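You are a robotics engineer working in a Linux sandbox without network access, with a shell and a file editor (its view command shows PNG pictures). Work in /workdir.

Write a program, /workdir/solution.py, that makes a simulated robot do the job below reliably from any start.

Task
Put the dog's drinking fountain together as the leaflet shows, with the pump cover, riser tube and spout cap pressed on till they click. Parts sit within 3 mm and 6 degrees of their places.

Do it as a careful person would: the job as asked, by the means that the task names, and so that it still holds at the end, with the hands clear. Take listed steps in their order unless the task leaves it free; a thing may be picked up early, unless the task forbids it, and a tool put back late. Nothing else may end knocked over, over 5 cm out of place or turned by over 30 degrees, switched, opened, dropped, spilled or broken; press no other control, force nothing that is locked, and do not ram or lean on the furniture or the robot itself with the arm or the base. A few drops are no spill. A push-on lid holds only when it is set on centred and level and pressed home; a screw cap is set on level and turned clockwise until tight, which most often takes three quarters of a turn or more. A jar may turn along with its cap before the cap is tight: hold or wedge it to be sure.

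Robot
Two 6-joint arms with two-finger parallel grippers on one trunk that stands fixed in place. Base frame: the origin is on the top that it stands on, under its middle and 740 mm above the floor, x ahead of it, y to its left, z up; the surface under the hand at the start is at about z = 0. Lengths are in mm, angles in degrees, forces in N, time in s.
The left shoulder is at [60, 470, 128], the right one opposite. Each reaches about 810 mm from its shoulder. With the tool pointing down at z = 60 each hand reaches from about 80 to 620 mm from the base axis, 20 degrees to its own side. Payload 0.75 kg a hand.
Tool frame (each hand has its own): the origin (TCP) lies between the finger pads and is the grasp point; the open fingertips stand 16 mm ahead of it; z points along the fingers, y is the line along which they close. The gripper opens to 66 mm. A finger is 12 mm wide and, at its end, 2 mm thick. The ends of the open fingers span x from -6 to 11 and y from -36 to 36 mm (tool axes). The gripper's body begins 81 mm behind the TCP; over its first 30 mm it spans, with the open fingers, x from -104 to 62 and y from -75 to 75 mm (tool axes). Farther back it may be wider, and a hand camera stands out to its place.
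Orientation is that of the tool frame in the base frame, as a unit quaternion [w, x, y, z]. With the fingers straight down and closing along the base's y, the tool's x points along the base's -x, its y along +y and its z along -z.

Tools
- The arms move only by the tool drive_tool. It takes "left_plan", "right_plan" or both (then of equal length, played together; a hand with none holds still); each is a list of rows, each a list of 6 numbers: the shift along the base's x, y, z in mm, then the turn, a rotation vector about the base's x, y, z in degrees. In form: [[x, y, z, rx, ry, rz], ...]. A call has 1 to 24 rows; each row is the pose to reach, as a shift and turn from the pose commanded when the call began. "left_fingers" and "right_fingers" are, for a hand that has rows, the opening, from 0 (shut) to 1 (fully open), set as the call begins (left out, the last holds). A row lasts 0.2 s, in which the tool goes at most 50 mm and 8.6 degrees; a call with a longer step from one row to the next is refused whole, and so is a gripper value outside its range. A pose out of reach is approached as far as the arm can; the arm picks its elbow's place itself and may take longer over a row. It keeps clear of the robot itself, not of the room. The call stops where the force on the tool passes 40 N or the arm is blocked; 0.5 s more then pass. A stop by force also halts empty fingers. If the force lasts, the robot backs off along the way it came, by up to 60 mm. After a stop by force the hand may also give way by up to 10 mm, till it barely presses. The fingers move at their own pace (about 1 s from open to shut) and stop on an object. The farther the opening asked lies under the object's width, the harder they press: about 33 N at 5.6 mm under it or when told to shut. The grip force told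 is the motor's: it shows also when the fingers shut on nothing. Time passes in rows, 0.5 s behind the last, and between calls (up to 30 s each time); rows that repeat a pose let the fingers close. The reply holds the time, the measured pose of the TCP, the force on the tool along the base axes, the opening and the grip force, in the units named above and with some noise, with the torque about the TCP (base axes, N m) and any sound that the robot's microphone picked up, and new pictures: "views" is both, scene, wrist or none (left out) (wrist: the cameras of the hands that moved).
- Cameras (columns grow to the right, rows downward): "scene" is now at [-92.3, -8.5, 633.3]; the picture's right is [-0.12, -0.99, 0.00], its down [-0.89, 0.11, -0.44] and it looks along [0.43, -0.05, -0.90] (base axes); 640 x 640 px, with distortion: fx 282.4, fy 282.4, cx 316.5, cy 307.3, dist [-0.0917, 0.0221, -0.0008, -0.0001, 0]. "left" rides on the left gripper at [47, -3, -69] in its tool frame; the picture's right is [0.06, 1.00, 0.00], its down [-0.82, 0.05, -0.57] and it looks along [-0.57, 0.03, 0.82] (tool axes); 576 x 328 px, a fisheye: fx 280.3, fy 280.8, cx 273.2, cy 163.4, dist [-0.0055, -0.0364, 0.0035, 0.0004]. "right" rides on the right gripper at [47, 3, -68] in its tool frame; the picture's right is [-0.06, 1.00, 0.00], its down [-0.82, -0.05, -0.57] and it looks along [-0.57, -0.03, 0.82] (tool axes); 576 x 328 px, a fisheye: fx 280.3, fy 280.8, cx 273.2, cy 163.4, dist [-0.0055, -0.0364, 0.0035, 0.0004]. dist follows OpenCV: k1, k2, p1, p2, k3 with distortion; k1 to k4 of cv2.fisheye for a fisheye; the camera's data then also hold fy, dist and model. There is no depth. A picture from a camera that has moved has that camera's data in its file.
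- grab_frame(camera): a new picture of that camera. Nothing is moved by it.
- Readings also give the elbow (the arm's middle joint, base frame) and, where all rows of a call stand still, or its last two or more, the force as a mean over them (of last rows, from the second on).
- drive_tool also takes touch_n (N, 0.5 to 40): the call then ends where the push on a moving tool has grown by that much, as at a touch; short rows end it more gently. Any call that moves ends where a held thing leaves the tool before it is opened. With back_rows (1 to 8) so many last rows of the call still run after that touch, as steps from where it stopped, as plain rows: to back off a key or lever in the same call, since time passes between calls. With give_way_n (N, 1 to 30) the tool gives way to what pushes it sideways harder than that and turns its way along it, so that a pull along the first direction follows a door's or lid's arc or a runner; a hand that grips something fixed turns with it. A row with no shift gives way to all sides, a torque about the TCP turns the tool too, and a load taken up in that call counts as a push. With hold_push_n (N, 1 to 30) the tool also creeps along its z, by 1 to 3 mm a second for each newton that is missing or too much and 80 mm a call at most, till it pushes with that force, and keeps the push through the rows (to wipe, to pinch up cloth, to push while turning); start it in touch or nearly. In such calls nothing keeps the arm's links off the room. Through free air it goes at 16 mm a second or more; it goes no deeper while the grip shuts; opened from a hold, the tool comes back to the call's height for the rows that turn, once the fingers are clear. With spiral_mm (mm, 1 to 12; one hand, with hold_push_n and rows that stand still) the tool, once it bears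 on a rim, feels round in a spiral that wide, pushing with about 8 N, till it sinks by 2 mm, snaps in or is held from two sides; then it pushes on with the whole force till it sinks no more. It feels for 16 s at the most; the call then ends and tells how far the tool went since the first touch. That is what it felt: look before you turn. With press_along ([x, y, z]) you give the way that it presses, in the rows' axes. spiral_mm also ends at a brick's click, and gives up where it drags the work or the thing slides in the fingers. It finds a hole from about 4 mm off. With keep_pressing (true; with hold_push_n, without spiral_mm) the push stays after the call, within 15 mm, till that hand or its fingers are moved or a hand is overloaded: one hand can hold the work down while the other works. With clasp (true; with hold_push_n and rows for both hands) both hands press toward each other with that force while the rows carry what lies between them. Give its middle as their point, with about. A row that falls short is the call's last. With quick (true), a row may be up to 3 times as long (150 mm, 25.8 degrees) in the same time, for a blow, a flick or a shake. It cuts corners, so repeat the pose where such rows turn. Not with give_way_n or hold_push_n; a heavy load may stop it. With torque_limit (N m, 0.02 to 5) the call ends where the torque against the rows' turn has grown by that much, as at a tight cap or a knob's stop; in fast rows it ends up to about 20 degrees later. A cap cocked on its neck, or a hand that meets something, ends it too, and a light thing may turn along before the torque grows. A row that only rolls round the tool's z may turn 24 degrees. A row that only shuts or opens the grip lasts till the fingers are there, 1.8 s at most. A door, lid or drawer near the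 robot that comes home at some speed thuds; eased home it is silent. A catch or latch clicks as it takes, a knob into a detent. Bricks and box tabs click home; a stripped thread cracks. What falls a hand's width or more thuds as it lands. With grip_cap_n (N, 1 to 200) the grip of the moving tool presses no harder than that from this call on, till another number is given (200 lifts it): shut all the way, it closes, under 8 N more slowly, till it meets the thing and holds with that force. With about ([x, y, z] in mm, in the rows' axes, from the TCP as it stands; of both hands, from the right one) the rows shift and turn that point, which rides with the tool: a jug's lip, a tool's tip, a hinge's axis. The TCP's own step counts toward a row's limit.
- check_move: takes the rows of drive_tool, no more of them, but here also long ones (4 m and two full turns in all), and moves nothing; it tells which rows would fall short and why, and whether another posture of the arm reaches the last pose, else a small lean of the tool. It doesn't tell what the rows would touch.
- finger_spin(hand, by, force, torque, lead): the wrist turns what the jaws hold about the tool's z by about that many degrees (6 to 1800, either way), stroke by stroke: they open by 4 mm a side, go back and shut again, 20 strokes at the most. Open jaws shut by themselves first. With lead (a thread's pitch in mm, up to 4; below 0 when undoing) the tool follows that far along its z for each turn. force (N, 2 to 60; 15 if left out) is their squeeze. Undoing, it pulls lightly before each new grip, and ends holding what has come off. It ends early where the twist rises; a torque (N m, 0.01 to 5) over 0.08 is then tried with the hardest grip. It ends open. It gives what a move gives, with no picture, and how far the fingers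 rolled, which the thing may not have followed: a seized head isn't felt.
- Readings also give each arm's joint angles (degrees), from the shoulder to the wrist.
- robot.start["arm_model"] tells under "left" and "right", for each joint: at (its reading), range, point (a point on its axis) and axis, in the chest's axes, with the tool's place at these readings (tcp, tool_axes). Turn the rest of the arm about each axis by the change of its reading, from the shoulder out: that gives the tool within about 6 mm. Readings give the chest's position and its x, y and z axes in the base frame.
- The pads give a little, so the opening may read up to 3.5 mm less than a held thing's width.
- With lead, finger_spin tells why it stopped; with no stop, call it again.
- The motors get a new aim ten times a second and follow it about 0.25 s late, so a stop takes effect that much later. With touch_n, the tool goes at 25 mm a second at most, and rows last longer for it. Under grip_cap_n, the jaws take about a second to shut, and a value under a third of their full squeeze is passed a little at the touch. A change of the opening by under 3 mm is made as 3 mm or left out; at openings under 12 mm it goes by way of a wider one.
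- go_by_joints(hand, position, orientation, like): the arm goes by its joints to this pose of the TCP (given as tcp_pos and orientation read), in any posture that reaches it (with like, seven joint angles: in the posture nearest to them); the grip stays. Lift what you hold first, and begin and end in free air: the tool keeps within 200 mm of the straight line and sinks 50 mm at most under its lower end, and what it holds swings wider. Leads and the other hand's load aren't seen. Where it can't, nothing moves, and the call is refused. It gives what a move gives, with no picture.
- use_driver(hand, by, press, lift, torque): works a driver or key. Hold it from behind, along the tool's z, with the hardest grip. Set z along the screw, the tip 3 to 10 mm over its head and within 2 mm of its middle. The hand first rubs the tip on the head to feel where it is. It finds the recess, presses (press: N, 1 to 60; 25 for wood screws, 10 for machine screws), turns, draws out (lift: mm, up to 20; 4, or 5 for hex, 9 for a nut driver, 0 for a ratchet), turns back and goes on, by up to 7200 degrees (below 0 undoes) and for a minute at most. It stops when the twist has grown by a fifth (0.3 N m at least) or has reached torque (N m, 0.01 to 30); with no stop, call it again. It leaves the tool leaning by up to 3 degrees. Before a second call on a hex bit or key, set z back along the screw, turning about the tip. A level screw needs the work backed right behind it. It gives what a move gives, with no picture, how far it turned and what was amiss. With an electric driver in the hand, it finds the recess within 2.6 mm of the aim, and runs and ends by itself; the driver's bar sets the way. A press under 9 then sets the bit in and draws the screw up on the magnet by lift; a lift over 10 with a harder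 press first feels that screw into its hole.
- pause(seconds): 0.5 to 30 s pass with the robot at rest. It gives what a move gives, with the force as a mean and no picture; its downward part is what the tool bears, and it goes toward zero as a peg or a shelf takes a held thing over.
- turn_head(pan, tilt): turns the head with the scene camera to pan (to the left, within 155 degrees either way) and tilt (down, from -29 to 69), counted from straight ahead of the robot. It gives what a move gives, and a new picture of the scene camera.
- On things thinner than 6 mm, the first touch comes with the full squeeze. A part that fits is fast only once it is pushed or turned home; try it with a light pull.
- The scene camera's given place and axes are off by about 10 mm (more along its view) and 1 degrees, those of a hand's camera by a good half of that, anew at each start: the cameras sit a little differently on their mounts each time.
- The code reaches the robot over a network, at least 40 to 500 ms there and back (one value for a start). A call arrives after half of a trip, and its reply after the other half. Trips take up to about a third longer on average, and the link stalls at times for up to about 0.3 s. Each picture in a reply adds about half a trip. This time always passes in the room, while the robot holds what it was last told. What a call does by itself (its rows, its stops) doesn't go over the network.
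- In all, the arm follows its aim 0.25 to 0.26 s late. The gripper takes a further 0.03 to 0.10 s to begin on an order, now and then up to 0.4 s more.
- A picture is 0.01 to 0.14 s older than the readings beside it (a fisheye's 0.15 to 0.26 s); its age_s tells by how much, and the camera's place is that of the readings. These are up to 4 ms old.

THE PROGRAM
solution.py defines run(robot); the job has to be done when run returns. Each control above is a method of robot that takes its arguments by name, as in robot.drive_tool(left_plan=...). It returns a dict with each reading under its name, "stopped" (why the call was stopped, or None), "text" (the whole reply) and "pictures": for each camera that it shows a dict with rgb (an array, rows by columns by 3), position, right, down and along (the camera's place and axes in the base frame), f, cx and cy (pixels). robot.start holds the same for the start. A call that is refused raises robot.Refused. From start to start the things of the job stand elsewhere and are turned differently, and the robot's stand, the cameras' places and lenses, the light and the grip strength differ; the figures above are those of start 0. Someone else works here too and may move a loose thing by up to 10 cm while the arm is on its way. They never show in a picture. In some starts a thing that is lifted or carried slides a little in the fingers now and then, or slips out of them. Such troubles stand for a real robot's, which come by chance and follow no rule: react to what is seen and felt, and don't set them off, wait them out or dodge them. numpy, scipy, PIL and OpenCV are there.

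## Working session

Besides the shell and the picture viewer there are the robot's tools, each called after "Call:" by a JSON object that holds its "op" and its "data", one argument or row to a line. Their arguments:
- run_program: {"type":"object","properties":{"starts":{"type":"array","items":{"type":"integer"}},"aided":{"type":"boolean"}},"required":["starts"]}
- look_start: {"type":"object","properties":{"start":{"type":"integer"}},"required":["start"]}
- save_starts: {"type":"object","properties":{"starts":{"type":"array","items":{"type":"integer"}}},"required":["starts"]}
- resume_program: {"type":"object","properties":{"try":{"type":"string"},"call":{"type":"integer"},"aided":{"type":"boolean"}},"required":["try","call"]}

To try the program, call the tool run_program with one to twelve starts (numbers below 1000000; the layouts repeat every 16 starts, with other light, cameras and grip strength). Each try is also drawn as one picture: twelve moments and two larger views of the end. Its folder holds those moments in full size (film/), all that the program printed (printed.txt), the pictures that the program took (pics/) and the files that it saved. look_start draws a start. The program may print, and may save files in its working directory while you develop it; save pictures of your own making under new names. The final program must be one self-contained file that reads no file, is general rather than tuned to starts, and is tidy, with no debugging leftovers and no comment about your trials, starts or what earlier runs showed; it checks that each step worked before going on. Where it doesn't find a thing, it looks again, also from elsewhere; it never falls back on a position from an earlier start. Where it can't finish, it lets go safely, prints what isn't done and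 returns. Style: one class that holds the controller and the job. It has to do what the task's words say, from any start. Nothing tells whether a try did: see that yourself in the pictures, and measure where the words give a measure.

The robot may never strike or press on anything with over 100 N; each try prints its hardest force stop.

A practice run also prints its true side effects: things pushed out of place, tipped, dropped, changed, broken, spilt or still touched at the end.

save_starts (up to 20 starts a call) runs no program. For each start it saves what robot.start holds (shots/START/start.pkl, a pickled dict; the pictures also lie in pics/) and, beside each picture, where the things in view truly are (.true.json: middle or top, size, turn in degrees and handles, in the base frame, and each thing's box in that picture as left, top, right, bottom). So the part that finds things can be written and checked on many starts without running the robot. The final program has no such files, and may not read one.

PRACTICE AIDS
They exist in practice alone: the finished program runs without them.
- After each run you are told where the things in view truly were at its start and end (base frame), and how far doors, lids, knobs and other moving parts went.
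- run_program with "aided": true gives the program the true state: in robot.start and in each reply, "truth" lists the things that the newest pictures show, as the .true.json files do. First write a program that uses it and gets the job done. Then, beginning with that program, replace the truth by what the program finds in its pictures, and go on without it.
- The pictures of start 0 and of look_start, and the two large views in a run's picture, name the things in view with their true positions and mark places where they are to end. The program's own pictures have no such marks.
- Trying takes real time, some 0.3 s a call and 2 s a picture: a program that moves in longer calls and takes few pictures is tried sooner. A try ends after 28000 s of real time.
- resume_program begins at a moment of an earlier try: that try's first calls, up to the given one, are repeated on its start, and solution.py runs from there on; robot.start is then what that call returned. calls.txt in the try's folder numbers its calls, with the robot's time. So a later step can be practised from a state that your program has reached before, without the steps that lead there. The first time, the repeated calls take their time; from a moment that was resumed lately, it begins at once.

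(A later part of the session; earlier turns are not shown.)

```bash
cd /workdir; ls; wc -l src/*.py; cat dev/build.sh; cat src/a_kit.py
```

```text
dev
pics
runs
shots
solution.py
src
start0
   103 src/a_kit.py
   158 src/b_kin.py
   311 src/c_vision.py
   455 src/d_map.py
   403 src/e_motion.py
   430 src/f_job.py
   110 src/z_dev.py
  1970 total
#!/bin/bash
cd /workdir/src
if [ "$1" = final ]; then cat [a-f]_*.py | grep -v '^ *self\.note(' > ../solution.py
else cat [a-f]_*.py z_dev.py $1 > ../solution.py; fi
cd ..; python3 -c "import ast;ast.parse(open('solution.py').read())" && wc -l solution.py
"""Put the dog's drinking fountain together with two arms and their cameras.

Every part is a solid of revolution, so it is found by its colour and measured by
fitting its outline to the edges in a picture.  The same measurements calibrate the
arms, whose readings are off by millimetres and degrees.  Lengths are in mm, angles in
degrees.  A pose is a pair (position, rotation matrix); a part's origin is the middle
of its foot.
"""
from types import SimpleNamespace

import cv2
import numpy as np
from scipy.spatial.transform import Rotation

# ---------------------------------------------------------------------------- the kit


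def kind(name, colour, core, grip, profile, creases, rough=0.1, squeeze=0.0, lying=(90,)):
    """A kind of part.

    core: radius, bottom and top of the cylinder that shows its colour.
    grip: its width, the height of the fingertips on it, and its waist, to turn it over by.
    profile: its section as (radius, height) corners; creases: those that show as edges.
    rough: how far its radius may look off.  squeeze: the opening to ask for when gripping it.
    lying: the pitches at which it may lie on its side.
    """
    profile = np.array(profile, float)
    rests = [(0, 0), (180, 0)] + [(pitch, heading) for pitch in lying for heading in range(0, 360, 15)]
    return SimpleNamespace(name=name, colour=colour, core=core, profile=profile, creases=creases,
                           width=grip[0], grip_height=grip[1], waist=grip[2], rough=rough,
                           squeeze=squeeze, radius=profile[:, 0].max(), height=profile[:, 1].max(),
                           wide=profile[:, 0].max() > 50, rests=rests)


BASIN = kind("basin", "blue", (95, 25, 95), (0, 0, 0),
             [(0, 0), (98, 0), (106, 104), (100.7, 104), (99.3, 74.7), (92.2, 74.7), (83.8, 5.7),
              (24.9, 5.7), (24.9, 14.5), (21.9, 14.5), (20.8, 11), (20.8, 5.7), (0, 5.7)],
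             [2, 3, 4, 5, 6, 8, 9])
# The basin as it shows when its inside is covered.
RIM = kind("basin", "blue", BASIN.core, (0, 0, 0),
           [(0, 0), (98, 0), (106, 104), (100.7, 104), (0, 104)], [2, 3])
PUMP = kind("pump", "black", (18, 8, 36), (40, 25, 21),
            [(0, 0), (20, 0), (20, 27), (20, 29), (20, 40), (16.2, 40), (16.2, 43), (15.2, 44),
             (13.6, 44), (13.6, 40), (9, 40), (7.5, 38.5), (7.5, 20), (0, 20)],
            [1, 2, 3, 4, 6, 8, 10, 11])
IMPELLER = kind("impeller", "red", (10, 21, 29), (23, 22, 24),
                [(0, 0), (6.5, 0), (6.5, 18), (12, 18), (11.7, 30.4), (3, 32), (0, 32)],
                [1, 3, 4], rough=0.8, lying=(74, 90))
COVER = kind("pump cover", "grey", (17, 5, 16), (40, 4, 8),
             [(16.3, 0), (20, 0), (20, 16), (18, 18), (6, 18), (6, 31), (5, 32), (3.7, 32),
              (3.7, 15), (16.3, 15)],
             [0, 1, 2, 3, 4, 7], lying=(90, 135))
FOAM = kind("foam sleeve", "yellow", (27, 6, 26), (58, 10, 15),
            [(21, 0), (29, 0), (29, 30), (22, 30), (21, 28)], [0, 1, 2, 3], rough=0.6, squeeze=55.5)
RISER = kind("riser tube", "white", (7, 12, 60), (18, 36, 37),
             [(6, 0), (9.1, 0), (9.1, 72.5), (7.5, 74), (6, 74)], [0, 1, 2, 4])
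TRAY = kind("filter tray", "white", (93, 5, 11), (32, 13, 18),
            [(9.5, 0), (97, 0), (97, 11), (16, 11), (16, 24), (9.5, 24)], [1, 2, 4, 5])
FILTER = kind("carbon filter", "green", (25, 4, 14), (52, 7, 9),
              [(0, 0), (26, 0), (26, 16.2), (24.5, 18), (21.9, 18), (0, 18)], [1, 2, 4])
LID = kind("steel lid", "grey", (102, 3, 6), (41, 7.5, 12),
           [(9.4, 0), (99, 0), (99, 3), (106, 3), (106, 6.3), (94, 6.3), (89.2, 3), (82.6, 3),
            (69.7, 3), (20.6, 3.2), (20.6, 15.6), (17.6, 20.3), (9.4, 20.3)],
           [3, 4, 5, 6, 7, 8, 9, 10, 11, 12])
CAP = kind("spout cap", "orange", (17, 4, 16), (38, 4, 9),
           [(9.2, 0), (19, 0), (19, 17.5), (16, 23), (3.7, 26), (3.7, 20), (9.2, 20)], [0, 1, 2, 3, 4])


def step(part, seat, depth, guided, tilt, pad, clicks=False, stop=0.0):
    """A step of the leaflet.

    seat: the height of the part's foot in the end.  depth: how far it slides in to get there;
    guided: from how far above it can't miss any more; stop: how far above it is let go.
    tilt: how far the hand may tilt.  pad: the opening and height at which fingertips meet its top.
    """
    return SimpleNamespace(part=part, seat=seat, depth=depth, guided=guided, tilt=tilt, pad=pad,
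                           clicks=clicks, stop=stop)


STEPS = [step(PUMP, 6.7, 9.3, 8, 15, (26, 44)),
         step(IMPELLER, 28.7, 18, 13, 10, (0, 32)),
         step(COVER, 46.7, 4, 4, 10, (22, 18), clicks=True),
         step(FOAM, 16.0, 49, 42, 15, (48, 30), stop=35),
         step(RISER, 65.0, 14, 8, 10, (10, 74), clicks=True),
         step(TRAY, 75.0, 64, 25, 35, (24, 24)),
         step(FILTER, 78.0, 8, 6.5, 15, (42, 18)),
         step(FILTER, 78.0, 8, 6.5, 15, (42, 18)),
         step(LID, 100.3, 39, 15, 20, (24, 20)),
         step(CAP, 127.0, 12, 7, 10, (10, 25.5), clicks=True)]
# The tray's pockets lie this far from its axis; the holes in their floors show where.
POCKET_OFFSET, POCKET_FLOOR, BASIN_FLOOR = 55.0, 3.2, 5.7
POCKET_HOLES = np.array([(radius * np.cos(a), radius * np.sin(a), 0)
                         for radius, count in ((8, 6), (16.8, 12))
                         for a in np.arange(count) * 2 * np.pi / count])
# The leaflet is a board that leans back from its front edge.
LEAFLET_WIDTH, LEAFLET_DEPTH, LEAFLET_HEIGHT, LEAFLET_LEAN = 420.0, 193.0, 265.0, 33.0
# The robot's own head pole and arm bases as columns: x, y, radius, top.
COLUMNS = np.array([(0, 0, 52, 55), (0, 0, 38, 120), (0, 0, 30, 700),
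                    (60, 470, 105, 25), (60, 470, 75, 170), (-40, 470, 70, 80),
                    (60, -470, 105, 25), (60, -470, 75, 170), (-40, -470, 70, 80)])
# The robot stops where, by its readings, a hand would come this near to the pole's axis.
POLE_ROOM = 45.0
```

```bash
cd /workdir; cat src/f_job.py | head -420
```

```text
    # ---- looking for things

    def survey(self):
        """Take pictures of the whole table with both hands and the head."""
        shots = []
        for hand in HANDS:
            for numbers in SURVEY + [PARKING]:
                if self.things:
                    self.travel(hand, station(hand, *numbers))
                else:
                    self.swing(hand, station(hand, *numbers))
                if numbers is not PARKING:
                    shots.append(self.look(hand))
            self.parked[hand] = True
        return shots + [self.overview()]

    def map_table(self):
        shots = [self.shot(hand, self.robot.start) for hand in HANDS]
        for _ in range(2):
            shots += self.survey()
            self.build_map(shots)
            if self.find_all(BASIN):
                return
        raise Mishap("the basin is nowhere to be seen")

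    def look_from_above(self):
        self.park(*HANDS)
        return [self.overview(pan, 60.0) for pan in (25.0, -25.0)]

    def inspect(self, step, place, reach):
        """Look closely for a step's part near a place, resting in any way, or at its seat."""
        part, seat = step.part, self.seat_of(step)
        place = np.r_[place[:2], self.ground(place)]
        shots = self.look_at(place + 15 * UP, 180 + part.radius * part.wide, count=2)
        if not shots:
            return None
        poses = self.likely_rests(shots, part, place, reach)
        poses = poses[:10] + [pose for pose in poses[10:] if lean(pose) % 180 < 1]
        if aside(seat - place) < reach:
            poses += [upright(seat + share * step.depth * UP) for share in (0, 0.5, 1)]
        thing = self.identify(shots, part, poses)
        # The riser's ends look alike, so it is taken to point the way it did before.
        if thing and part is RISER and thing.rotation[:, 2] @ (self.lost[1][:, 2] if self.lost else UP) < 0:
            thing.position, thing.rotation = reversed_pose(part, pose_of(thing))
        self.note("inspect", part, place, thing)
        self.recent += shots
        return thing

    def search(self, step):
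        """Look for a step's part in ever more places, beginning where it was lost."""
        basin, tried, self.recent = self.find_all(BASIN)[0].position, [], []
        if self.lost is not None:
            yield self.inspect(step, self.lost[0], 50)
            if aside(self.lost[0] - basin) < BASIN.radius + 40:
                yield self.inspect(step, basin, 84)
        for look_round in (self.look_from_above, self.survey):
            self.recent += look_round()
            for place, _ in self.candidates(self.recent, step.part, 3):
                if all(aside(place - other) > 20 for other in tried):
                    tried.append(place)
                    yield self.inspect(step, place, 50)
        yield self.inspect(step, basin, 84)

    def find(self, step):
        """The loose part for a step: the one that came on the map last, unless one is lost."""
        loose = [thing for thing in self.find_all(step.part) if not thing.seated]
        if loose and self.lost is None:
            return loose[-1]
        thing = next(filter(None, self.search(step)), None)
        if thing is None:
            raise Mishap(f"the {step.part.name} is nowhere to be seen")
        self.lost = None
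        return thing

    def give_up_on(self, thing, trouble):
        """Take a thing off the map, to be looked for anew."""
        self.forget(thing)
        self.lost = pose_of(thing)
        raise Mishap(f"the {thing.part.name} {trouble}")

    def check_fountain(self, shot):
        """Refine the fountain's place by a picture; it must be there if the picture should show it."""
        found = [self.observe(shot, thing) for thing in self.wide_parts() if self.shows(shot, thing)]
        if found and not any(found):
            raise Mishap("the basin is not where it was")

    def trace_fountain(self):
        """Where the head sees the basin, by its rim and its blue wall."""
        self.park(*HANDS)
        shot, basin, shifts = self.overview(), self.find_all(BASIN)[0], level_shifts(150, 2.5)
        eye = self.eye(shot)
        wall = spin(2, np.arange(0, 360, 10))[:, :, 0] * 102.5 + 52 * UP
        wall = basin.position + wall[~hidden(RIM.profile, wall, eye[0] - basin.position)]
        blue = sample(shot.colours["blue"], project(shot.lens, (wall + shifts[:, None] - eye[0]) @ eye[1]))
        merit = outline_merit(shot, RIM, relative(eye, pose_of(basin)), [], shifts @ eye[1], 2.5)
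        merit *= 1 + blue.mean(1) / 255
        self.note("trace", shifts[merit.argmax()], merit.max(), merit[aside(shifts) < 10].max())
        return basin.position + shifts[merit.argmax()]

    def view_fountain(self):
        """Measure the fountain from above with an empty hand.  Give the picture, if it shows it."""
        hands, top = [hand for hand in HANDS if not self.load[hand]], self.wide_parts()[-1]
        for shot in self.look_at(top.position * [1, 1, 0] + 90 * UP, 220, hands):
            found = [seen for reach in (5.0, 12.0, 20.0) if (seen := self.sight(shot, top, reach, 1.0))]
            best = max(found, key=lambda seen: seen.fit.support, default=None)
            if best and aside(best.level[0] - top.position) > 4:
                self.move(top, best.level[0])
            if sum(self.observe(shot, thing) for thing in self.wide_parts()):
                return shot
        return None

    def locate_fountain(self):
        """A hand's picture of the fountain, which is followed with the head if it has been moved."""
        basin = self.find_all(BASIN)[0]
        known, shot = basin.position, self.view_fountain()
        if shot is None:
            self.move(basin, self.trace_fountain())
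            shot = self.view_fountain()
        if shot is None:
            self.move(basin, known)
            raise Mishap("the basin is nowhere to be seen")
        return shot

    def seat_of(self, step):
        if step.part is FILTER:
            return (self.find_all(TRAY)[0].position + self.pocket) * [1, 1, 0] + step.seat * UP
        return self.find_all(BASIN)[0].position + step.seat * UP

    # ---- handling a part

    def measure_load(self, hand, shot):
        """Measure how the held part sits in the fingers: as it was gripped, unless it has slid."""
        load, mount = self.load[hand], self.mount[hand]
        screens, axes = self.screens(shot, load), np.eye(5)
        axes[:3, :3] = mount[1]
        firm, loose = [axes.T @ np.diag(np.array(spread) ** -2.0) @ axes
                       for spread in ([0.6, 0.3, 1.0, 0.5, 0.7], [2.5, 0.5, 5.0, 1.0, 5.0])]
        for reach in (4.0, 12.0, 24.0):
            fit = fit_outline(shot, load.part, relative(mount, load.pose), screens, reach, loose, reach > 5)
            if fit and fit.support > 0.45 - 0.12 * load.part.rough:
                break
        else:
            self.note("load unseen", fit and (fit.support, fit.colour))
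            if load.part.squeeze and not (fit and fit.colour > 0.3):
                self.lose(hand)
            return
        gripped = relative(mount, load.gripped)
        miss, weight = pose_change(gripped, fit.pose) + fit.offset, fit.root.T @ fit.root
        for trust in (firm, loose):
            change = np.linalg.solve(weight + trust, weight @ miss)
            if change @ trust @ miss < 20:
                break
        load.pose = compose(mount, changed(gripped, change))
        self.note("load", fit, change @ trust @ miss, trust is loose, relative(load.gripped, load.pose))

    def has_slid(self, hand):
        """Whether the held part has slid too far in the fingers to be carried on like that."""
        load = self.load[hand]
        shift, turned = relative(load.gripped, load.pose)
        return (np.linalg.norm(shift + (turned[:, 2] - UP) * load.part.grip_height) > 7
                or self.opening(hand) < load.part.width - 6)

    def confirm(self, hand, thing):
        """Look at a thing under the hand; take it off the map if it isn't there any more."""
        shot = self.look(hand)
        if self.shows(shot, thing) and not self.observe(shot, thing):
            self.give_up_on(thing, "is not where it was")

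    def pick(self, thing, stance):
        hand, part = stance.hand, thing.part

        def grip():
            yaw = stance.yaw
            if 25 < lean(stance.pose) < 155:
                yaw += heading_of(thing.rotation[:, 2]) - heading_of(stance.pose[1][:, 2])
            return grip_pose(part, pose_of(thing), yaw, stance.tilt, stance.turning, stance.roll)

        self.set_fingers(hand, part.width + 24)
        self.travel(hand, raised(grip(), lift_off(part)))
        self.confirm(hand, thing)
        self.line(hand, raised(grip(), max(lift_off(part) - 18, 24)), 12)
        self.descend(hand, grip(), FINGERTIPS, 10, 0.5)
        self.confirm(hand, thing)
        self.descend(hand, grip(), FINGERTIPS, -1.0 if stance.turning else 0.5, 0.5)
        if self.miss(hand, grip(), FINGERTIPS)[2] > 4:
            self.blocked.append(self.tool(hand))
            raise Mishap(f"the hand does not get down to the {part.name}")
        self.set_fingers(hand, part.squeeze)
        self.forget(thing)
        position, rotation = relative(self.tool(hand), pose_of(thing))
        self.note("grip", position - relative(grip(), pose_of(thing))[0], self.opening(hand))
        if abs(self.opening(hand) - part.width + 1.5) > 5:
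            self.set_fingers(hand, part.width + 24)
            self.give_up_on(thing, "is not between the fingers")
        pose = position * [1, 0, 1], spin(1, np.degrees(np.arctan2(rotation[0, 2], rotation[2, 2])))
        self.load[hand] = SimpleNamespace(part=part, pose=pose, gripped=pose)
        low = self.tool(hand)
        self.line(hand, raised(low, 25), 10)
        self.measure_load(hand, self.look(hand))
        if self.has_slid(hand):
            sunk = thing.position[2] - compose(low, self.load[hand].pose)[0][2]
            self.descend(hand, raised(low, sunk), FINGERTIPS, -1.0, 2.0)
            self.lost = self.release(hand)
            raise Mishap(f"the {part.name} has slid in the fingers")

    def holding_pose(self, stance, pose):
        """The tool pose that gives the held part this pose."""
        position, rotation = self.load[stance.hand].pose
        tool = facing(stance.yaw, stance.tilt)
        axis, wanted = tool @ rotation[:, 2], pose[1][:, 2]
        tool = turn(unit(np.cross(axis, wanted)) * angle_between(axis, wanted)) @ tool
        return pose[0] - tool @ position, tool

    def release(self, hand):
        """Stop pushing, open the fingers and lift the hand clear.  Tell where the part was let go."""
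        self.relax(hand)
        part, pose = self.load[hand].part, self.load_pose(hand)
        self.load[hand] = None
        self.set_fingers(hand, part.width + 14)
        self.line(hand, raised(self.tool(hand), lift_off(part)), 15)
        return pose

    def put_down(self, stance):
        """Set the held part on the table.  Unless upright, it may roll and is looked for anew."""
        hand, load = stance.hand, self.load[stance.hand]
        self.travel(hand, raised(self.holding_pose(stance, stance.pose), 25))
        self.measure_load(hand, self.look(hand))
        self.descend(hand, self.holding_pose(stance, stance.pose), load.pose[0], -1.0, 2.0)
        pose = self.release(hand)
        if lean(stance.pose) < 1:
            self.things.append(new_thing(load.part, upright(pose[0] * [1, 1, 0])))
            self.confirm(hand, self.things[-1])
        else:
            self.lost = pose

    def slide_in(self, hand, step, pose):
        """Lower the held part into its place.  Tell how far above its seat it stays."""
        foot = self.load[hand].pose[0]
        self.line(hand, raised(pose, step.depth + 18), 10)
        self.note("begin", hand, step)
        self.descend(hand, pose, foot, step.depth + 3)
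        for _ in range(4):
            miss = self.miss(hand, pose, foot)
            if aside(miss) < 0.6 or miss[2] < step.depth:
                break
            self.nudge(hand, pose, foot, 0.5)
        self.note("aimed", hand, step)
        self.descend(hand, pose, foot, step.stop, 0.3)
        caught = min(step.guided - 0.5, step.stop + 5.5)
        for _ in range(2):
            if self.miss(hand, pose, foot)[2] > caught and self.push(hand) > 7:
                self.note("down", hand, step)
                self.wiggle(hand, foot)
                self.descend(hand, pose, foot, step.stop, 1.0)
        self.note("down", hand, step)
        return self.miss(hand, pose, foot)[2]

    def insert(self, step, stance):
        """Bring the held part into its place and let go; one that clicks is pressed first."""
        hand, load = stance.hand, self.load[stance.hand]

        def hover(height):
            self.travel(hand, raised(self.holding_pose(stance, upright(self.seat_of(step))), height))
            shot = self.look(hand)
            self.measure_load(hand, shot)
            self.check_fountain(shot)
            if self.has_slid(hand) or lean(relative(load.gripped, load.pose)) > 10:
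                raise Mishap(f"the {load.part.name} has slid in the fingers")

        if entry_height(step) > step.depth + 40:
            hover(entry_height(step) + 4)
        for offset in ((0, 0, 0), (-1.5, 0, 0), (1.5, 0, 0), (0, 1.5, 0), (0, -1.5, 0)):
            hover(step.depth + 30)
            place = self.seat_of(step) + spin(2, stance.yaw) @ offset
            if self.slide_in(hand, step, self.holding_pose(stance, upright(place))) < step.guided:
                break
        else:
            self.blocked.append(self.tool(hand))
            raise Mishap(f"the {load.part.name} does not go in")
        if step.clicks:
            self.press(hand, load.pose[0], self.clicks_due(step))
        self.note("rests", hand, step)
        self.release(hand)

    def clicks_due(self, step):
        """How many push fits are home once this step is done."""
        return sum(other.clicks for other in STEPS[:self.done]) + step.clicks

    def touch_top(self, step, stance):
        """Push on the top of a part in its place with the fingertips.  Tell how high it stands."""
        hand, (opening, height) = stance.hand, step.pad
        rotation, tips = facing(stance.yaw, stance.tilt), FINGERTIPS + [0, 0, 3]
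        height += 4.7 * abs(np.sin(np.radians(stance.tilt)))
        pose = self.seat_of(step) + height * UP - rotation @ tips, rotation
        self.travel(hand, raised(pose, max(step.depth - step.stop, 16) + 12))
        self.set_fingers(hand, opening)
        self.descend(hand, pose, tips, 0, 0.5)
        above = self.miss(hand, pose, tips)[2]
        self.note("tips", self.miss(hand, pose, tips), self.push(hand))
        if above < min(step.guided, 6) and step.clicks:
            self.press(hand, tips, self.clicks_due(step))
        self.line(hand, raised(pose, max(step.depth - step.stop, 16) + 12), 15)
        self.set_fingers(hand, 66)
        return above

    def looks_seated(self, hand, step, thing):
        """Whether the hand's camera shows a thing near its seat at all, and whether exactly in it."""
        shot = self.look(hand)
        self.check_fountain(shot)
        thing.position, thing.rotation = upright(self.seat_of(step))
        seen = self.sight(shot, thing, 5.0, 2.0, least_colour=0)
        colour = colour_share(shot, step.part, relative(self.eye(shot), pose_of(thing)),
                              self.screens(shot, thing))
        self.note("placed", thing, seen, colour)
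        if seen is None or (step.part.wide and colour < 0.2):
            return colour > 0.4 and not step.part.wide, False
        return True, (aside(seen.level[0] - thing.position) < 3 and lean(seen.pose) < 3
                      and abs(seen.pose[0][2] - thing.position[2]) < 2)

    def settle(self, step, stance, thing):
        """Push a thing that was let go at its seat home, if need be.  Tell whether it is home."""
        there, exact = self.looks_seated(stance.hand, step, thing)
        if not step.clicks:
            return exact or (self.touch_top(step, stance) < 3
                             and self.looks_seated(stance.hand, step, thing)[0])
        for _ in range(2):
            if there and self.clicks < self.clicks_due(step):
                self.touch_top(step, stance)
        return self.clicks >= self.clicks_due(step)

    # ---- the job

    def fit_part(self, step):
        """Bring a step's part on by one carry.  Tell whether it is in its place now."""
        thing = self.find(step)
        if step.part is FILTER and not self.in_basin(thing.position):
            if not self.find_pocket(self.locate_fountain()):
                raise Mishap("no free pocket is to be seen in the tray")
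        offset = np.linalg.norm(thing.position - self.seat_of(step))
        if offset < 4 and lean(pose_of(thing)) < 6 and not self.misplaced:
            stance = min(self.seat_stances(step).values(), key=lambda stance: stance.cost)
            self.travel(stance.hand, raised(grip_pose(step.part, stance.pose, stance.yaw, stance.tilt),
                                            lift_off(step.part)))
        else:
            plan = self.plan(thing, step)
            self.note("plan", step.part.name, plan)
            self.pick(thing, plan.pick)
            if plan.relay:
                self.put_down(plan.put)
                return False
            self.insert(step, stance := plan.put)
            self.things.append(thing := new_thing(step.part, upright(self.seat_of(step))))
        again, self.misplaced = self.misplaced, not self.settle(step, stance, thing)
        if self.misplaced:
            # A riser that fails to click twice running is taken to stand on its head.
            if again and step.part is RISER:
                thing.position, thing.rotation = reversed_pose(RISER, pose_of(thing))
            self.give_up_on(thing, "does not click" if step.clicks else "does not sit in its place")
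        thing.seated, thing.expected = True, thing.position
        return True

    def empty_hands(self):
        """Put down on the table whatever is held."""
        for hand in HANDS:
            if load := self.load[hand]:
                self.measure_load(hand, self.look(hand))
                axis = load.pose[1][:, 2]
                angle = 5 * round(np.degrees(np.arctan2(-axis[0], -axis[2])) / 5) % 360
                held = {(hand, angle): SimpleNamespace(cost=0.0)}
                plan = self.relay(STEPS[self.done], held, self.tool(hand)[0], 30 < angle < 330)
                if not np.isfinite(plan.cost):
                    raise Mishap(f"there is no room to put the {load.part.name} down")
                self.put_down(plan.put)

    def recover(self):
        """After a mishap: back off, find the fountain again, and empty the hands."""
        for hand in HANDS:
            if self.load[hand]:
                self.measure_load(hand, self.look(hand))
            if not self.parked[hand]:
                self.back_off(hand)
        self.locate_fountain()
        self.empty_hands()

    def do_step(self, step):
        troubled = False
        for _ in range(ATTEMPTS):
            try:
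                if troubled:
                    self.recover()
                troubled = False
                if self.fit_part(step):
                    return
            except (Mishap, self.robot.Refused, np.linalg.LinAlgError) as mishap:
                print(f"Trouble with the {step.part.name}: {mishap}.")
                self.note("MISHAP", mishap)
                troubled = True
        raise Mishap(f"the {step.part.name} could not be fitted")

    def withdraw(self):
        """Let go of whatever is held, as low as can be, and take the hands away."""
        try:
            self.empty_hands()
        except (Mishap, self.robot.Refused):
            for hand in HANDS:
                if self.load[hand]:
                    self.descend(hand, raised(self.tool(hand), -self.tool(hand)[0][2]), FINGERTIPS, 0)
                    self.release(hand)
        self.park(*HANDS)

    def run(self):
        try:
            self.map_table()
            while self.done < len(STEPS):
                self.note("state")
                self.do_step(STEPS[self.done])
                self.done += 1
        except (Mishap, self.robot.Refused) as mishap:
            print(f"Giving up: {mishap}.")
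```

```bash
cd /workdir; sed -n 420,440p src/f_job.py; cat src/e_motion.py
```

```text
            print(f"Giving up: {mishap}.")
        try:
            self.withdraw()
        except (Mishap, self.robot.Refused) as mishap:
            print(f"The hands are not clear: {mishap}.")
        left = [step.part.name for step in STEPS[self.done:]]
        print(f"Not fitted: {', '.join(left)}." if left else "The fountain is put together.")


def run(robot):
    FountainJob(robot).run()
    # ---- moving

    def joints_to(self, hand, pose):
        """The joint readings at which the fingers truly have this pose."""
        joints = wanted = joints_for(hand, pose)
        for _ in range(5):
            joints = joints + wanted - joints_for(hand, true_tool_pose(hand, joints, self.errors[hand]))
        return joints

    def drive(self, hand, commands, **options):
        """Command joint angles, row by row.  Tell whether all rows were played."""
        path = [self.command[hand]]
        for joints in commands:
            start, end = tool_pose(hand, path[-1]), tool_pose(hand, joints)
            length = max(np.linalg.norm(end[0] - start[0]) / 44,
                         np.linalg.norm(turn_between(start[1], end[1])) / 7.2)
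            path += list(np.linspace(path[-1], joints, int(length) + 2)[1:])
        for first in range(1, len(path), 18):
            start = tool_pose(hand, self.command[hand])
            positions, rotations = tool_pose(hand, np.array(path[first:first + 18]))
            rows = np.c_[positions - start[0], turn_between(start[1], rotations)]
            reply = self.take(self.robot.drive_tool(**{hand + "_plan": rows.tolist()}, **options))
            stopped = reply["stopped"] or any("out of reach" in key for key in reply)
            self.command[hand] = self.joints(hand) if stopped else path[first:first + 18][-1]
            if self.load[hand] and self.opening(hand) < 4:
                self.lose(hand)
            if stopped:
                return False
        return True

    def lose(self, hand):
        """Note where the held part has left the fingers."""
        name, self.lost = self.load[hand].part.name, self.load_pose(hand)
        self.load[hand] = None
        raise Mishap(f"the {name} slipped out of the fingers")

    def load_pose(self, hand):
        return compose(self.tool(hand), self.load[hand].pose)

    def lead(self, hand):
        """How far each joint's command is ahead of it, as far as friction can explain that."""
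        return np.clip(self.command[hand] - self.joints(hand), -PLAY, PLAY)

    def follow(self, hand, path):
        """Go along joint readings in free air, each command ahead by what friction takes."""
        before, lead, commands = self.joints(hand), self.lead(hand), []
        for joints in path:
            way = np.sign(joints - before) * (np.abs(joints - before) > 0.08 * PLAY + 0.02)
            lead = np.where(way != 0, way * np.maximum(way * lead, 0.6 * PLAY), lead)
            commands.append(joints + lead)
            before = joints
        done = self.drive(hand, commands + commands[-1:])
        self.command[hand] = self.joints(hand) + self.lead(hand)
        return done

    def shares(self, start, end, pace):
        """How far along a move each row lies, eased at both ends."""
        length = max(np.linalg.norm(end[0] - start[0]) / pace,
                     np.linalg.norm(turn_between(start[1], end[1])) * 6 / pace)
        even = np.linspace(0, 1, int(1.3 * length) + 2)[1:]
        return 0.4 * even + 0.6 * (1 - np.cos(np.pi * even)) / 2

    def line(self, hand, pose, pace=30.0):
        """Move the fingers straight to a pose, by at most pace a row."""
        start = self.tool(hand)
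        shares = self.shares(start, pose, pace)[:, None]
        poses = (start[0] + shares * (pose[0] - start[0]),
                 turn(shares * turn_between(start[1], pose[1])) @ start[1])
        return self.follow(hand, self.joints_to(hand, poses))

    def swing(self, hand, pose):
        """Move to a pose with all joints turning evenly."""
        start, end = self.joints(hand), self.joints_to(hand, pose)
        pace = 40.0 if self.load[hand] is None else 28.0
        count = int(1.3 * max(np.abs(end - start).max() * 6,
                              np.linalg.norm(pose[0] - self.tool(hand)[0]) * 1.1) / pace) + 2
        even = np.linspace(0, 1, count)[1:, None]
        return self.follow(hand, start + (0.4 * even + 0.3 * (1 - np.cos(np.pi * even))) * (end - start))

    def miss(self, hand, pose, point):
        """How far a point that rides with the tool lies from where a pose puts it."""
        return compose(self.tool(hand), upright(point))[0] - compose(pose, upright(point))[0]

    def slopes(self, hand, point):
        """How a point that rides with the tool shifts, and the tool turns, with each joint (6 x 6)."""
        nudged = self.joints(hand) + 0.01 * np.vstack([np.zeros(6), np.eye(6)])
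        places, rotations = compose(true_tool_pose(hand, nudged, self.errors[hand]), upright(point))
        return 100 * np.c_[places[1:] - places[0], turn_between(rotations[0], rotations[1:])].T

    def steer(self, hand, point, shift, turning=(0, 0, 0)):
        """The change of command for a small shift; while the shoulder sticks, the others stand in."""
        slopes, others = self.slopes(hand, point), [0, 2, 3, 4, 5]
        change = np.linalg.solve(slopes, np.r_[shift, turning])
        if abs(self.lead(hand)[1] + change[1]) < 0.9 * PLAY[1]:
            slopes[3:] *= 0.5
            change[others] += np.linalg.lstsq(slopes[:, others], slopes[:, 1] * change[1], rcond=None)[0]
        return change

    def nudge(self, hand, pose, point, drop, slack=0.0):
        """Take one step down, steering back what a point is off sideways by more than slack."""
        miss = self.miss(hand, pose, point)
        shift = np.r_[-unit(miss[:2]) * np.clip(0.8 * (aside(miss) - slack), 0, 3), -drop]
        turning = 0.25 * turn_between(self.tool(hand)[1], pose[1])
        done = self.drive(hand, [self.command[hand] + self.steer(hand, point, shift, turning)])
        self.note("step", hand, self.miss(hand, pose, point), self.push(hand), drop)
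        return done

    def descend(self, hand, pose, point, height, slack=0.0):
        """Creep down until a point that rides with the tool is this high above a pose.

        Every step goes down, so that friction keeps each joint on one side of its play.
        Tell whether it got there.
        """
        lowest, stalled = np.inf, 0.0
        while (above := self.miss(hand, pose, point)[2]) > height + 0.8:
            if above < lowest - 1:
                lowest, stalled = above, 0.0
            drop = np.clip(0.65 * (above - height), 1.5, 5.0)
            if self.push(hand) > 15 or stalled > (4 if self.push(hand) > 7.5 else 14):
                return False
            if not self.nudge(hand, pose, point, drop, slack):
                return False
            stalled += drop
        return True

    def wiggle(self, hand, point):
        """Circle a little, keeping the push, so that a part slides off a chamfer."""
        circle = spin(2, np.arange(0, 450, 45))[:, :, 0] * 2.5
        self.drive(hand, [self.command[hand] + self.steer(hand, point, shift) for shift in circle]
                   + [self.command[hand]])

    def press(self, hand, point, clicks):
        """Push a point that rides with the tool straight down, ever harder, until so many have clicked."""
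        joints, start, slopes = self.joints(hand), self.tool(hand), self.slopes(hand, point)
        force, back = 8.0, np.zeros(6)
        while self.clicks < clicks and force < 45:
            done = self.drive(hand, [joints - force * np.degrees(slopes[2]) / 1000 / STIFFNESS + back] * 2)
            miss = self.miss(hand, start, point)
            self.note("press", force, miss, turn_between(start[1], self.tool(hand)[1]))
            if not done or miss[2] < -4.5:
                break
            back -= np.linalg.solve(slopes, np.r_[1.5 * miss[:2], np.zeros(4)])
            force += 4 if self.push(hand) < 28 else 2
        self.relax(hand)

    def relax(self, hand):
        """Stop pushing on whatever the hand has met."""
        self.drive(hand, [self.joints(hand)] * 2)

    def set_fingers(self, hand, opening):
        opening = min(opening, 66.0)
        rows = 2 + int(min(abs(opening - self.opening(hand)), 60) / 20)
        self.drive(hand, [self.command[hand]] * rows, **{hand + "_fingers": opening / 66})

    def look(self, hand):
        self.drive(hand, [self.command[hand]], views="wrist")
        return self.shot(hand, self.reply)

    def overview(self, pan=0.0, tilt=57.0):
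        return self.shot("scene", self.take(self.robot.turn_head(pan=pan, tilt=tilt)))

    # ---- planning

    def clearance(self, hand, joints, opening, load=None, over=None):
        """The least gap between arm and surroundings at each of these joint readings (n, 6).

        Things that stand under the place `over` are left out, except for the basin's wall:
        the whole hand has to be on the fingers' side of it, or above it.
        """
        position, rotation = true_tool_pose(hand, joints, self.errors[hand])
        body = body_points()
        points = np.vstack([body, finger_points(opening)])
        if load is not None:
            rim = spin(2, np.arange(0, 360, 20))[:, :, 0] * load.part.radius
            rim = np.vstack([rim, rim / 2, rim + (0 if load.part.wide else load.part.height) * UP])
            points = np.vstack([points, rim @ load.pose[1].T + load.pose[0]])
        read, read_axes = tool_pose(hand, joints)
        from_pole = aside(read[:, None] + points @ read_axes.swapaxes(1, 2)).min(1)
        points = position[:, None] + points @ rotation.swapaxes(1, 2)
        wrist = position - HAND * rotation[..., 2]
        elbow = SHOULDER[hand] + UPPER_ARM * (
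            spin(2, joints[:, 0]) @ spin(1, joints[:, 1] + ELBOW_KINK - 90))[..., 0]
        forearm = wrist[:, None] + (elbow - wrist)[:, None] * np.linspace(0.15, 1, 6)[:, None]
        bulk = np.r_[np.zeros(points.shape[1]), np.full(6, 42.0)]
        points = np.concatenate([points, forearm], 1)
        rings = [(x, y, -np.inf, radius + 5, top) for x, y, radius, top in COLUMNS]
        for thing in self.things:
            x, y, radius, top = extent(thing)
            if thing.part is BASIN:
                inside = self.in_basin(position)[:, None]
                rings += [(x, y, np.where(inside, 99, -np.inf), np.where(inside, np.inf, radius), top),
                          (x, y, np.where(inside, 88, -np.inf), radius, 75)]
            elif over is None or np.hypot(x - over[0], y - over[1]) > radius:
                rings.append((x, y, -np.inf, radius, top))
        gap = self.leaflet_distance(points) - 8 if self.leaflet else np.full(points.shape[:2], np.inf)
        gap[:, :len(body)] = np.minimum(gap, points[..., 2])[:, :len(body)]
        for x, y, inner, outer, top in rings:
            radius = np.hypot(points[..., 0] - x, points[..., 1] - y)
            beside, above = np.maximum(radius - outer, inner - radius), points[..., 2] - top
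            gap = np.minimum(gap, np.where((beside > 0) & (above > 0), np.hypot(beside, above),
                                           np.maximum(beside, above)))
        return np.minimum((gap - bulk).min(1), np.maximum(2 * (from_pole - POLE_ROOM), -2))

    def route(self, hand, goal):
        """The safest low way from above the hand to above a goal: its least gap and its corners."""
        start, load = self.tool(hand), self.load[hand]

        def stand_off(pose):
            """Next to the head's pole, the hand has to come and go straight."""
            return [(pose[0] + 60 * unit(pose[0] * [1, 1, 0]), pose[1])] if aside(pose[0]) < 125 else []

        def judge(first, last, *via):
            corners = [first, *stand_off(first), *via, *stand_off(last), last]
            joints = np.array([self.joints_to(hand, pose) for pose in corners])
            path = np.linspace(joints[:-1], joints[1:], 28, axis=1)
            gaps = self.clearance(hand, path.reshape(-1, 6), self.opening(hand), load).reshape(-1, 28)
            risk = (np.maximum(SAFE_GAP + 4 - gaps, 0) ** 2).mean(1)
            length = np.abs(np.diff(joints, axis=0)).max(1)
            return SimpleNamespace(corners=corners, gap=gaps.min() - min(gaps[0, 0], 0),
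                                   risk=risk @ (length + 5) / 60)

        lowest = BASIN.height + 20 + (16 if load is None else max(load.pose[0][2], 16))
        best = None
        for height in np.arange(lowest, 300, 18):
            way = judge(*[self.highest(hand, pose, height) for pose in (start, goal)])
            best = way if best is None or way.risk < 0.9 * best.risk else best
            if best.risk < 1:
                return best
        first, last = [self.highest(hand, pose, 230) for pose in (start, goal)]
        ends = [self.joints_to(hand, pose) for pose in (first, last)]
        between = ends[0] + self.random.random((80, 1)) * (ends[1] - ends[0])
        positions, rotations = true_tool_pose(hand, between, self.errors[hand])
        positions[:, :2] += self.random.normal(0, 100, (80, 2))
        positions[:, 2] = self.random.uniform(140, 290, 80)
        rotations = spin(2, self.random.normal(0, 25, 80)) @ rotations
        usable = within_range(self.joints_to(hand, (positions, rotations)))
        for via in zip(positions[usable], rotations[usable]):
            way = judge(first, last, via)
            best = way if way.risk < 0.7 * best.risk - 3 else best
        return best

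    def highest(self, hand, pose, height):
        """The pose raised to this height, or as far towards it as the arm reaches."""
        lifts = np.linspace(0, max(height - pose[0][2], 0), 24)
        poses = pose[0] + np.outer(lifts, UP), np.tile(pose[1], (24, 1, 1))
        reached = np.logical_and.accumulate(within_range(self.joints_to(hand, poses)))
        return raised(pose, lifts[max(reached.sum() - 1, 0)])

    def go_over(self, hand, pose):
        """Go up, across and down to a pose."""
        now = self.tool(hand)
        if aside(pose[0] - now[0]) < 12 and np.linalg.norm(turn_between(pose[1], now[1])) < 12:
            done = self.line(hand, raised(now, pose[0][2] + 8 - now[0][2]), 15)
            done = done and self.line(hand, pose, 10)
        else:
            way = self.route(hand, pose)
            self.note("route", way)
            if way.gap < -3:
                raise Mishap(f"the {hand} hand has no clear way")
            done = way.corners[0][0][2] < now[0][2] + 3 or self.line(hand, way.corners[0])
            for corner in way.corners[1:]:
                done = done and self.swing(hand, corner)
            done = done and self.line(hand, pose)
        if not done:
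            raise Mishap(f"the {hand} hand was stopped on its way")

    def back_off(self, hand):
        """Stop pushing and lift the hand, edging away from the head's pole if that is in the way."""
        self.relax(hand)
        for _ in range(3):
            if self.line(hand, self.highest(hand, self.tool(hand), 200), 20):
                return
            position, rotation = self.tool(hand)
            self.line(hand, (position + 5 * unit(position * [1, 1, 0]) + 3 * UP, rotation))

    def park(self, *hands):
        for hand in hands:
            if not self.parked[hand]:
                self.go_over(hand, station(hand, *PARKING))
                self.parked[hand] = True

    def travel(self, hand, pose):
        """Take a hand to a pose, with the other one out of its way."""
        self.park(HANDS[hand == "left"])
        self.parked[hand] = False
        self.go_over(hand, pose)

    def awkwardness(self, hand, pose, yaws, tilts, gap):
        """The cost of tool poses: little room, a twisted wrist, or a way that was blocked before."""
        twist = (yaws - heading_of(pose[0].mean(0) - SHOULDER[hand]) + 180) % 360 - 180
        cost = np.maximum(SAFE_GAP - gap, 0) ** 2 / 25 + (twist / 70) ** 2 + np.abs(tilts) / 12
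        for position, rotation in self.blocked:
            angle = np.linalg.norm(turn_between(rotation, pose[1]), axis=1)
            cost += 10 * np.exp(-(angle / 30) ** 2) * (np.linalg.norm(pose[0] - position, axis=1) < 50)
        return np.where(gap > 0, cost, np.inf)

    def viewpoints(self, hand, place, distance):
        """Tool poses from which a hand's camera sees a place, each with its cost and line of sight."""
        yaws, tilts = [grid.ravel() for grid in np.meshgrid(np.arange(0.0, 360, 15), (-15.0, 0, 15, 30))]
        rotations = facing(yaws, tilts)
        eyes = place - distance * rotations @ SIGHT
        pose = eyes - rotations @ self.mount[hand][0], rotations
        joints, basin = self.joints_to(hand, pose), self.find_all(BASIN)[0].position
        gap = self.clearance(hand, joints, 66.0) - 12
        gap[~within_range(joints) | hidden(BASIN.profile, eyes - basin, place - basin)] = 0
        cost = self.awkwardness(hand, pose, yaws, tilts, gap) + self.random.random(len(gap))
        return [SimpleNamespace(hand=hand, cost=cost[i], pose=(pose[0][i], rotations[i]),
                                line=place - eyes[i]) for i in np.flatnonzero(np.isfinite(cost))]

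    def look_at(self, place, distance, hands=HANDS, count=1):
        """Take pictures of a place with one hand's camera, each from another side."""
        views, shots = [view for hand in hands for view in self.viewpoints(hand, place, distance)], []
        while views and len(shots) < count:
            best = min(views, key=lambda view: view.cost)
            views = [view for view in views
                     if view.hand == best.hand and angle_between(view.line, best.line) > 22]
            if self.opening(best.hand) < 60:
                self.set_fingers(best.hand, 66)
            self.travel(best.hand, best.pose)
            shots.append(self.look(best.hand))
        return shots

    def stances(self, part, pose, turning, lift, most_tilt=90, roll=0.0):
        """The best way to hold a part with this pose, for each hand and angle to the part's axis.

        Fingers that are rolled sideways tip the part along as they close.
        """
        pitch, found = 5 * round(lean(pose) / 5), {}
        if 25 < pitch < 155:
            yaws, pitches = heading_of(pose[1][:, 2]) + np.array([0, 180]), np.array([pitch, -pitch])
        else:
            yaws, pitches = np.arange(0.0, 360, 5), 180 * round(pitch / 180)
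        tilts = TILTS[np.abs(TILTS) <= most_tilt]
        yaws, pitches, tilts = [grid.ravel() for grid in np.broadcast_arrays(yaws, pitches, tilts[:, None])]
        tool = grip_pose(part, pose, yaws, tilts, turning, roll)
        for hand in HANDS:
            joints, gap = self.joints_to(hand, tool), np.zeros(len(yaws))
            usable = within_range(joints) & within_range(self.joints_to(hand, raised(tool, lift)))
            if usable.any():
                gap[usable] = self.clearance(hand, joints[usable], min(part.width + 24, 66),
                                             over=pose[0] + part.waist * pose[1][:, 2])
            cost = self.awkwardness(hand, tool, yaws, tilts, gap) + abs(roll) / 3
            for i in np.argsort(cost)[:np.isfinite(cost).sum()]:
                found.setdefault((hand, (pitches[i] + tilts[i]) % 360),
                                 SimpleNamespace(cost=cost[i], yaw=yaws[i], tilt=tilts[i], roll=roll,
                                                 pose=pose, hand=hand, turning=turning))
        return found

    def free_spots(self, part, origin):
        """Places on the table to put a part down at, well apart and the handiest first."""
        places = TABLE[::4, ::4].reshape(-1, 2)
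        room = np.hypot(part.radius, part.height / 2)
        places = places[(places[:, 0] > 30) & (np.abs(places[:, 1]) < 480)]
        places = places[self.standing_room(places, room + 14)]
        roomy = sum(self.standing_room(places, room + margin) for margin in (25, 40, 55, 70))
        places = np.insert(places, 2, 0, axis=1)
        far = np.array([np.linalg.norm(places - SHOULDER[hand], axis=1) for hand in HANDS])
        nearest = np.argmin([np.linalg.norm(origin - SHOULDER[hand]) for hand in HANDS])
        rank = (np.maximum(far[[nearest, 1]] - 470, 0).sum(0) / 15 - 1.5 * roomy
                + np.maximum(260 - far.min(0), 0) / 15 + aside(places - origin) / 150)
        spots = []
        while len(spots) < 8 and np.isfinite(rank).any():
            spots.append(places[rank.argmin()])
            rank[aside(places - spots[-1]) < 45] = np.inf
        return spots

    def seat_stances(self, step):
        return self.stances(step.part, upright(self.seat_of(step)), False, entry_height(step), step.tilt)

    def relay(self, step, picks, origin, turning):
        """The best carry to a spot on the table, counting what is then left to do from there."""
        part, ends, plans = step.part, self.seat_stances(step), []
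        for spot in self.free_spots(part, origin):
            stand = self.stances(part, upright(spot), turning, lift_off(part))
            onward = min(carry(stand, ends).cost, 60)
            plans.append(carry(picks, stand, onward))
            if turning:
                for heading in range(0, 360, 30):
                    lying = self.stances(part, resting(part, spot, 90, heading), True, lift_off(part))
                    plans.append(carry(picks, lying, onward + carry(lying, stand, 3 * RELAY_COST).cost))
                inverted = self.stances(part, resting(part, spot, 180, 0), True, lift_off(part))
                plans.append(carry(picks, inverted, onward + 100))
        return min(plans + [carry({}, {})], key=lambda plan: plan.cost)

    def plan(self, thing, step):
        """How to bring a thing on: to its seat, or first to a handier spot or pose on the table."""
        part, turning = thing.part, lean(pose_of(thing)) > 25
        picks = self.stances(part, pose_of(thing), turning, lift_off(part))
        best = carry({} if turning else picks, self.seat_stances(step))
        best.relay = False
        if best.cost > RELAY_COST:
            for roll in (-15.0, 15.0) if part.grip_height > 20 else ():
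                rolled = self.stances(part, pose_of(thing), turning, lift_off(part), roll=roll)
                picks.update({grip: stance for grip, stance in rolled.items()
                              if grip not in picks or stance.cost < picks[grip].cost})
            self.forget(thing)
            other = self.relay(step, picks, thing.position, turning)
            self.things.append(thing)
            if other.cost + RELAY_COST < best.cost:
                best, other.relay = other, True
        if not np.isfinite(best.cost):
            self.give_up_on(thing, "cannot be reached")
        return best
```

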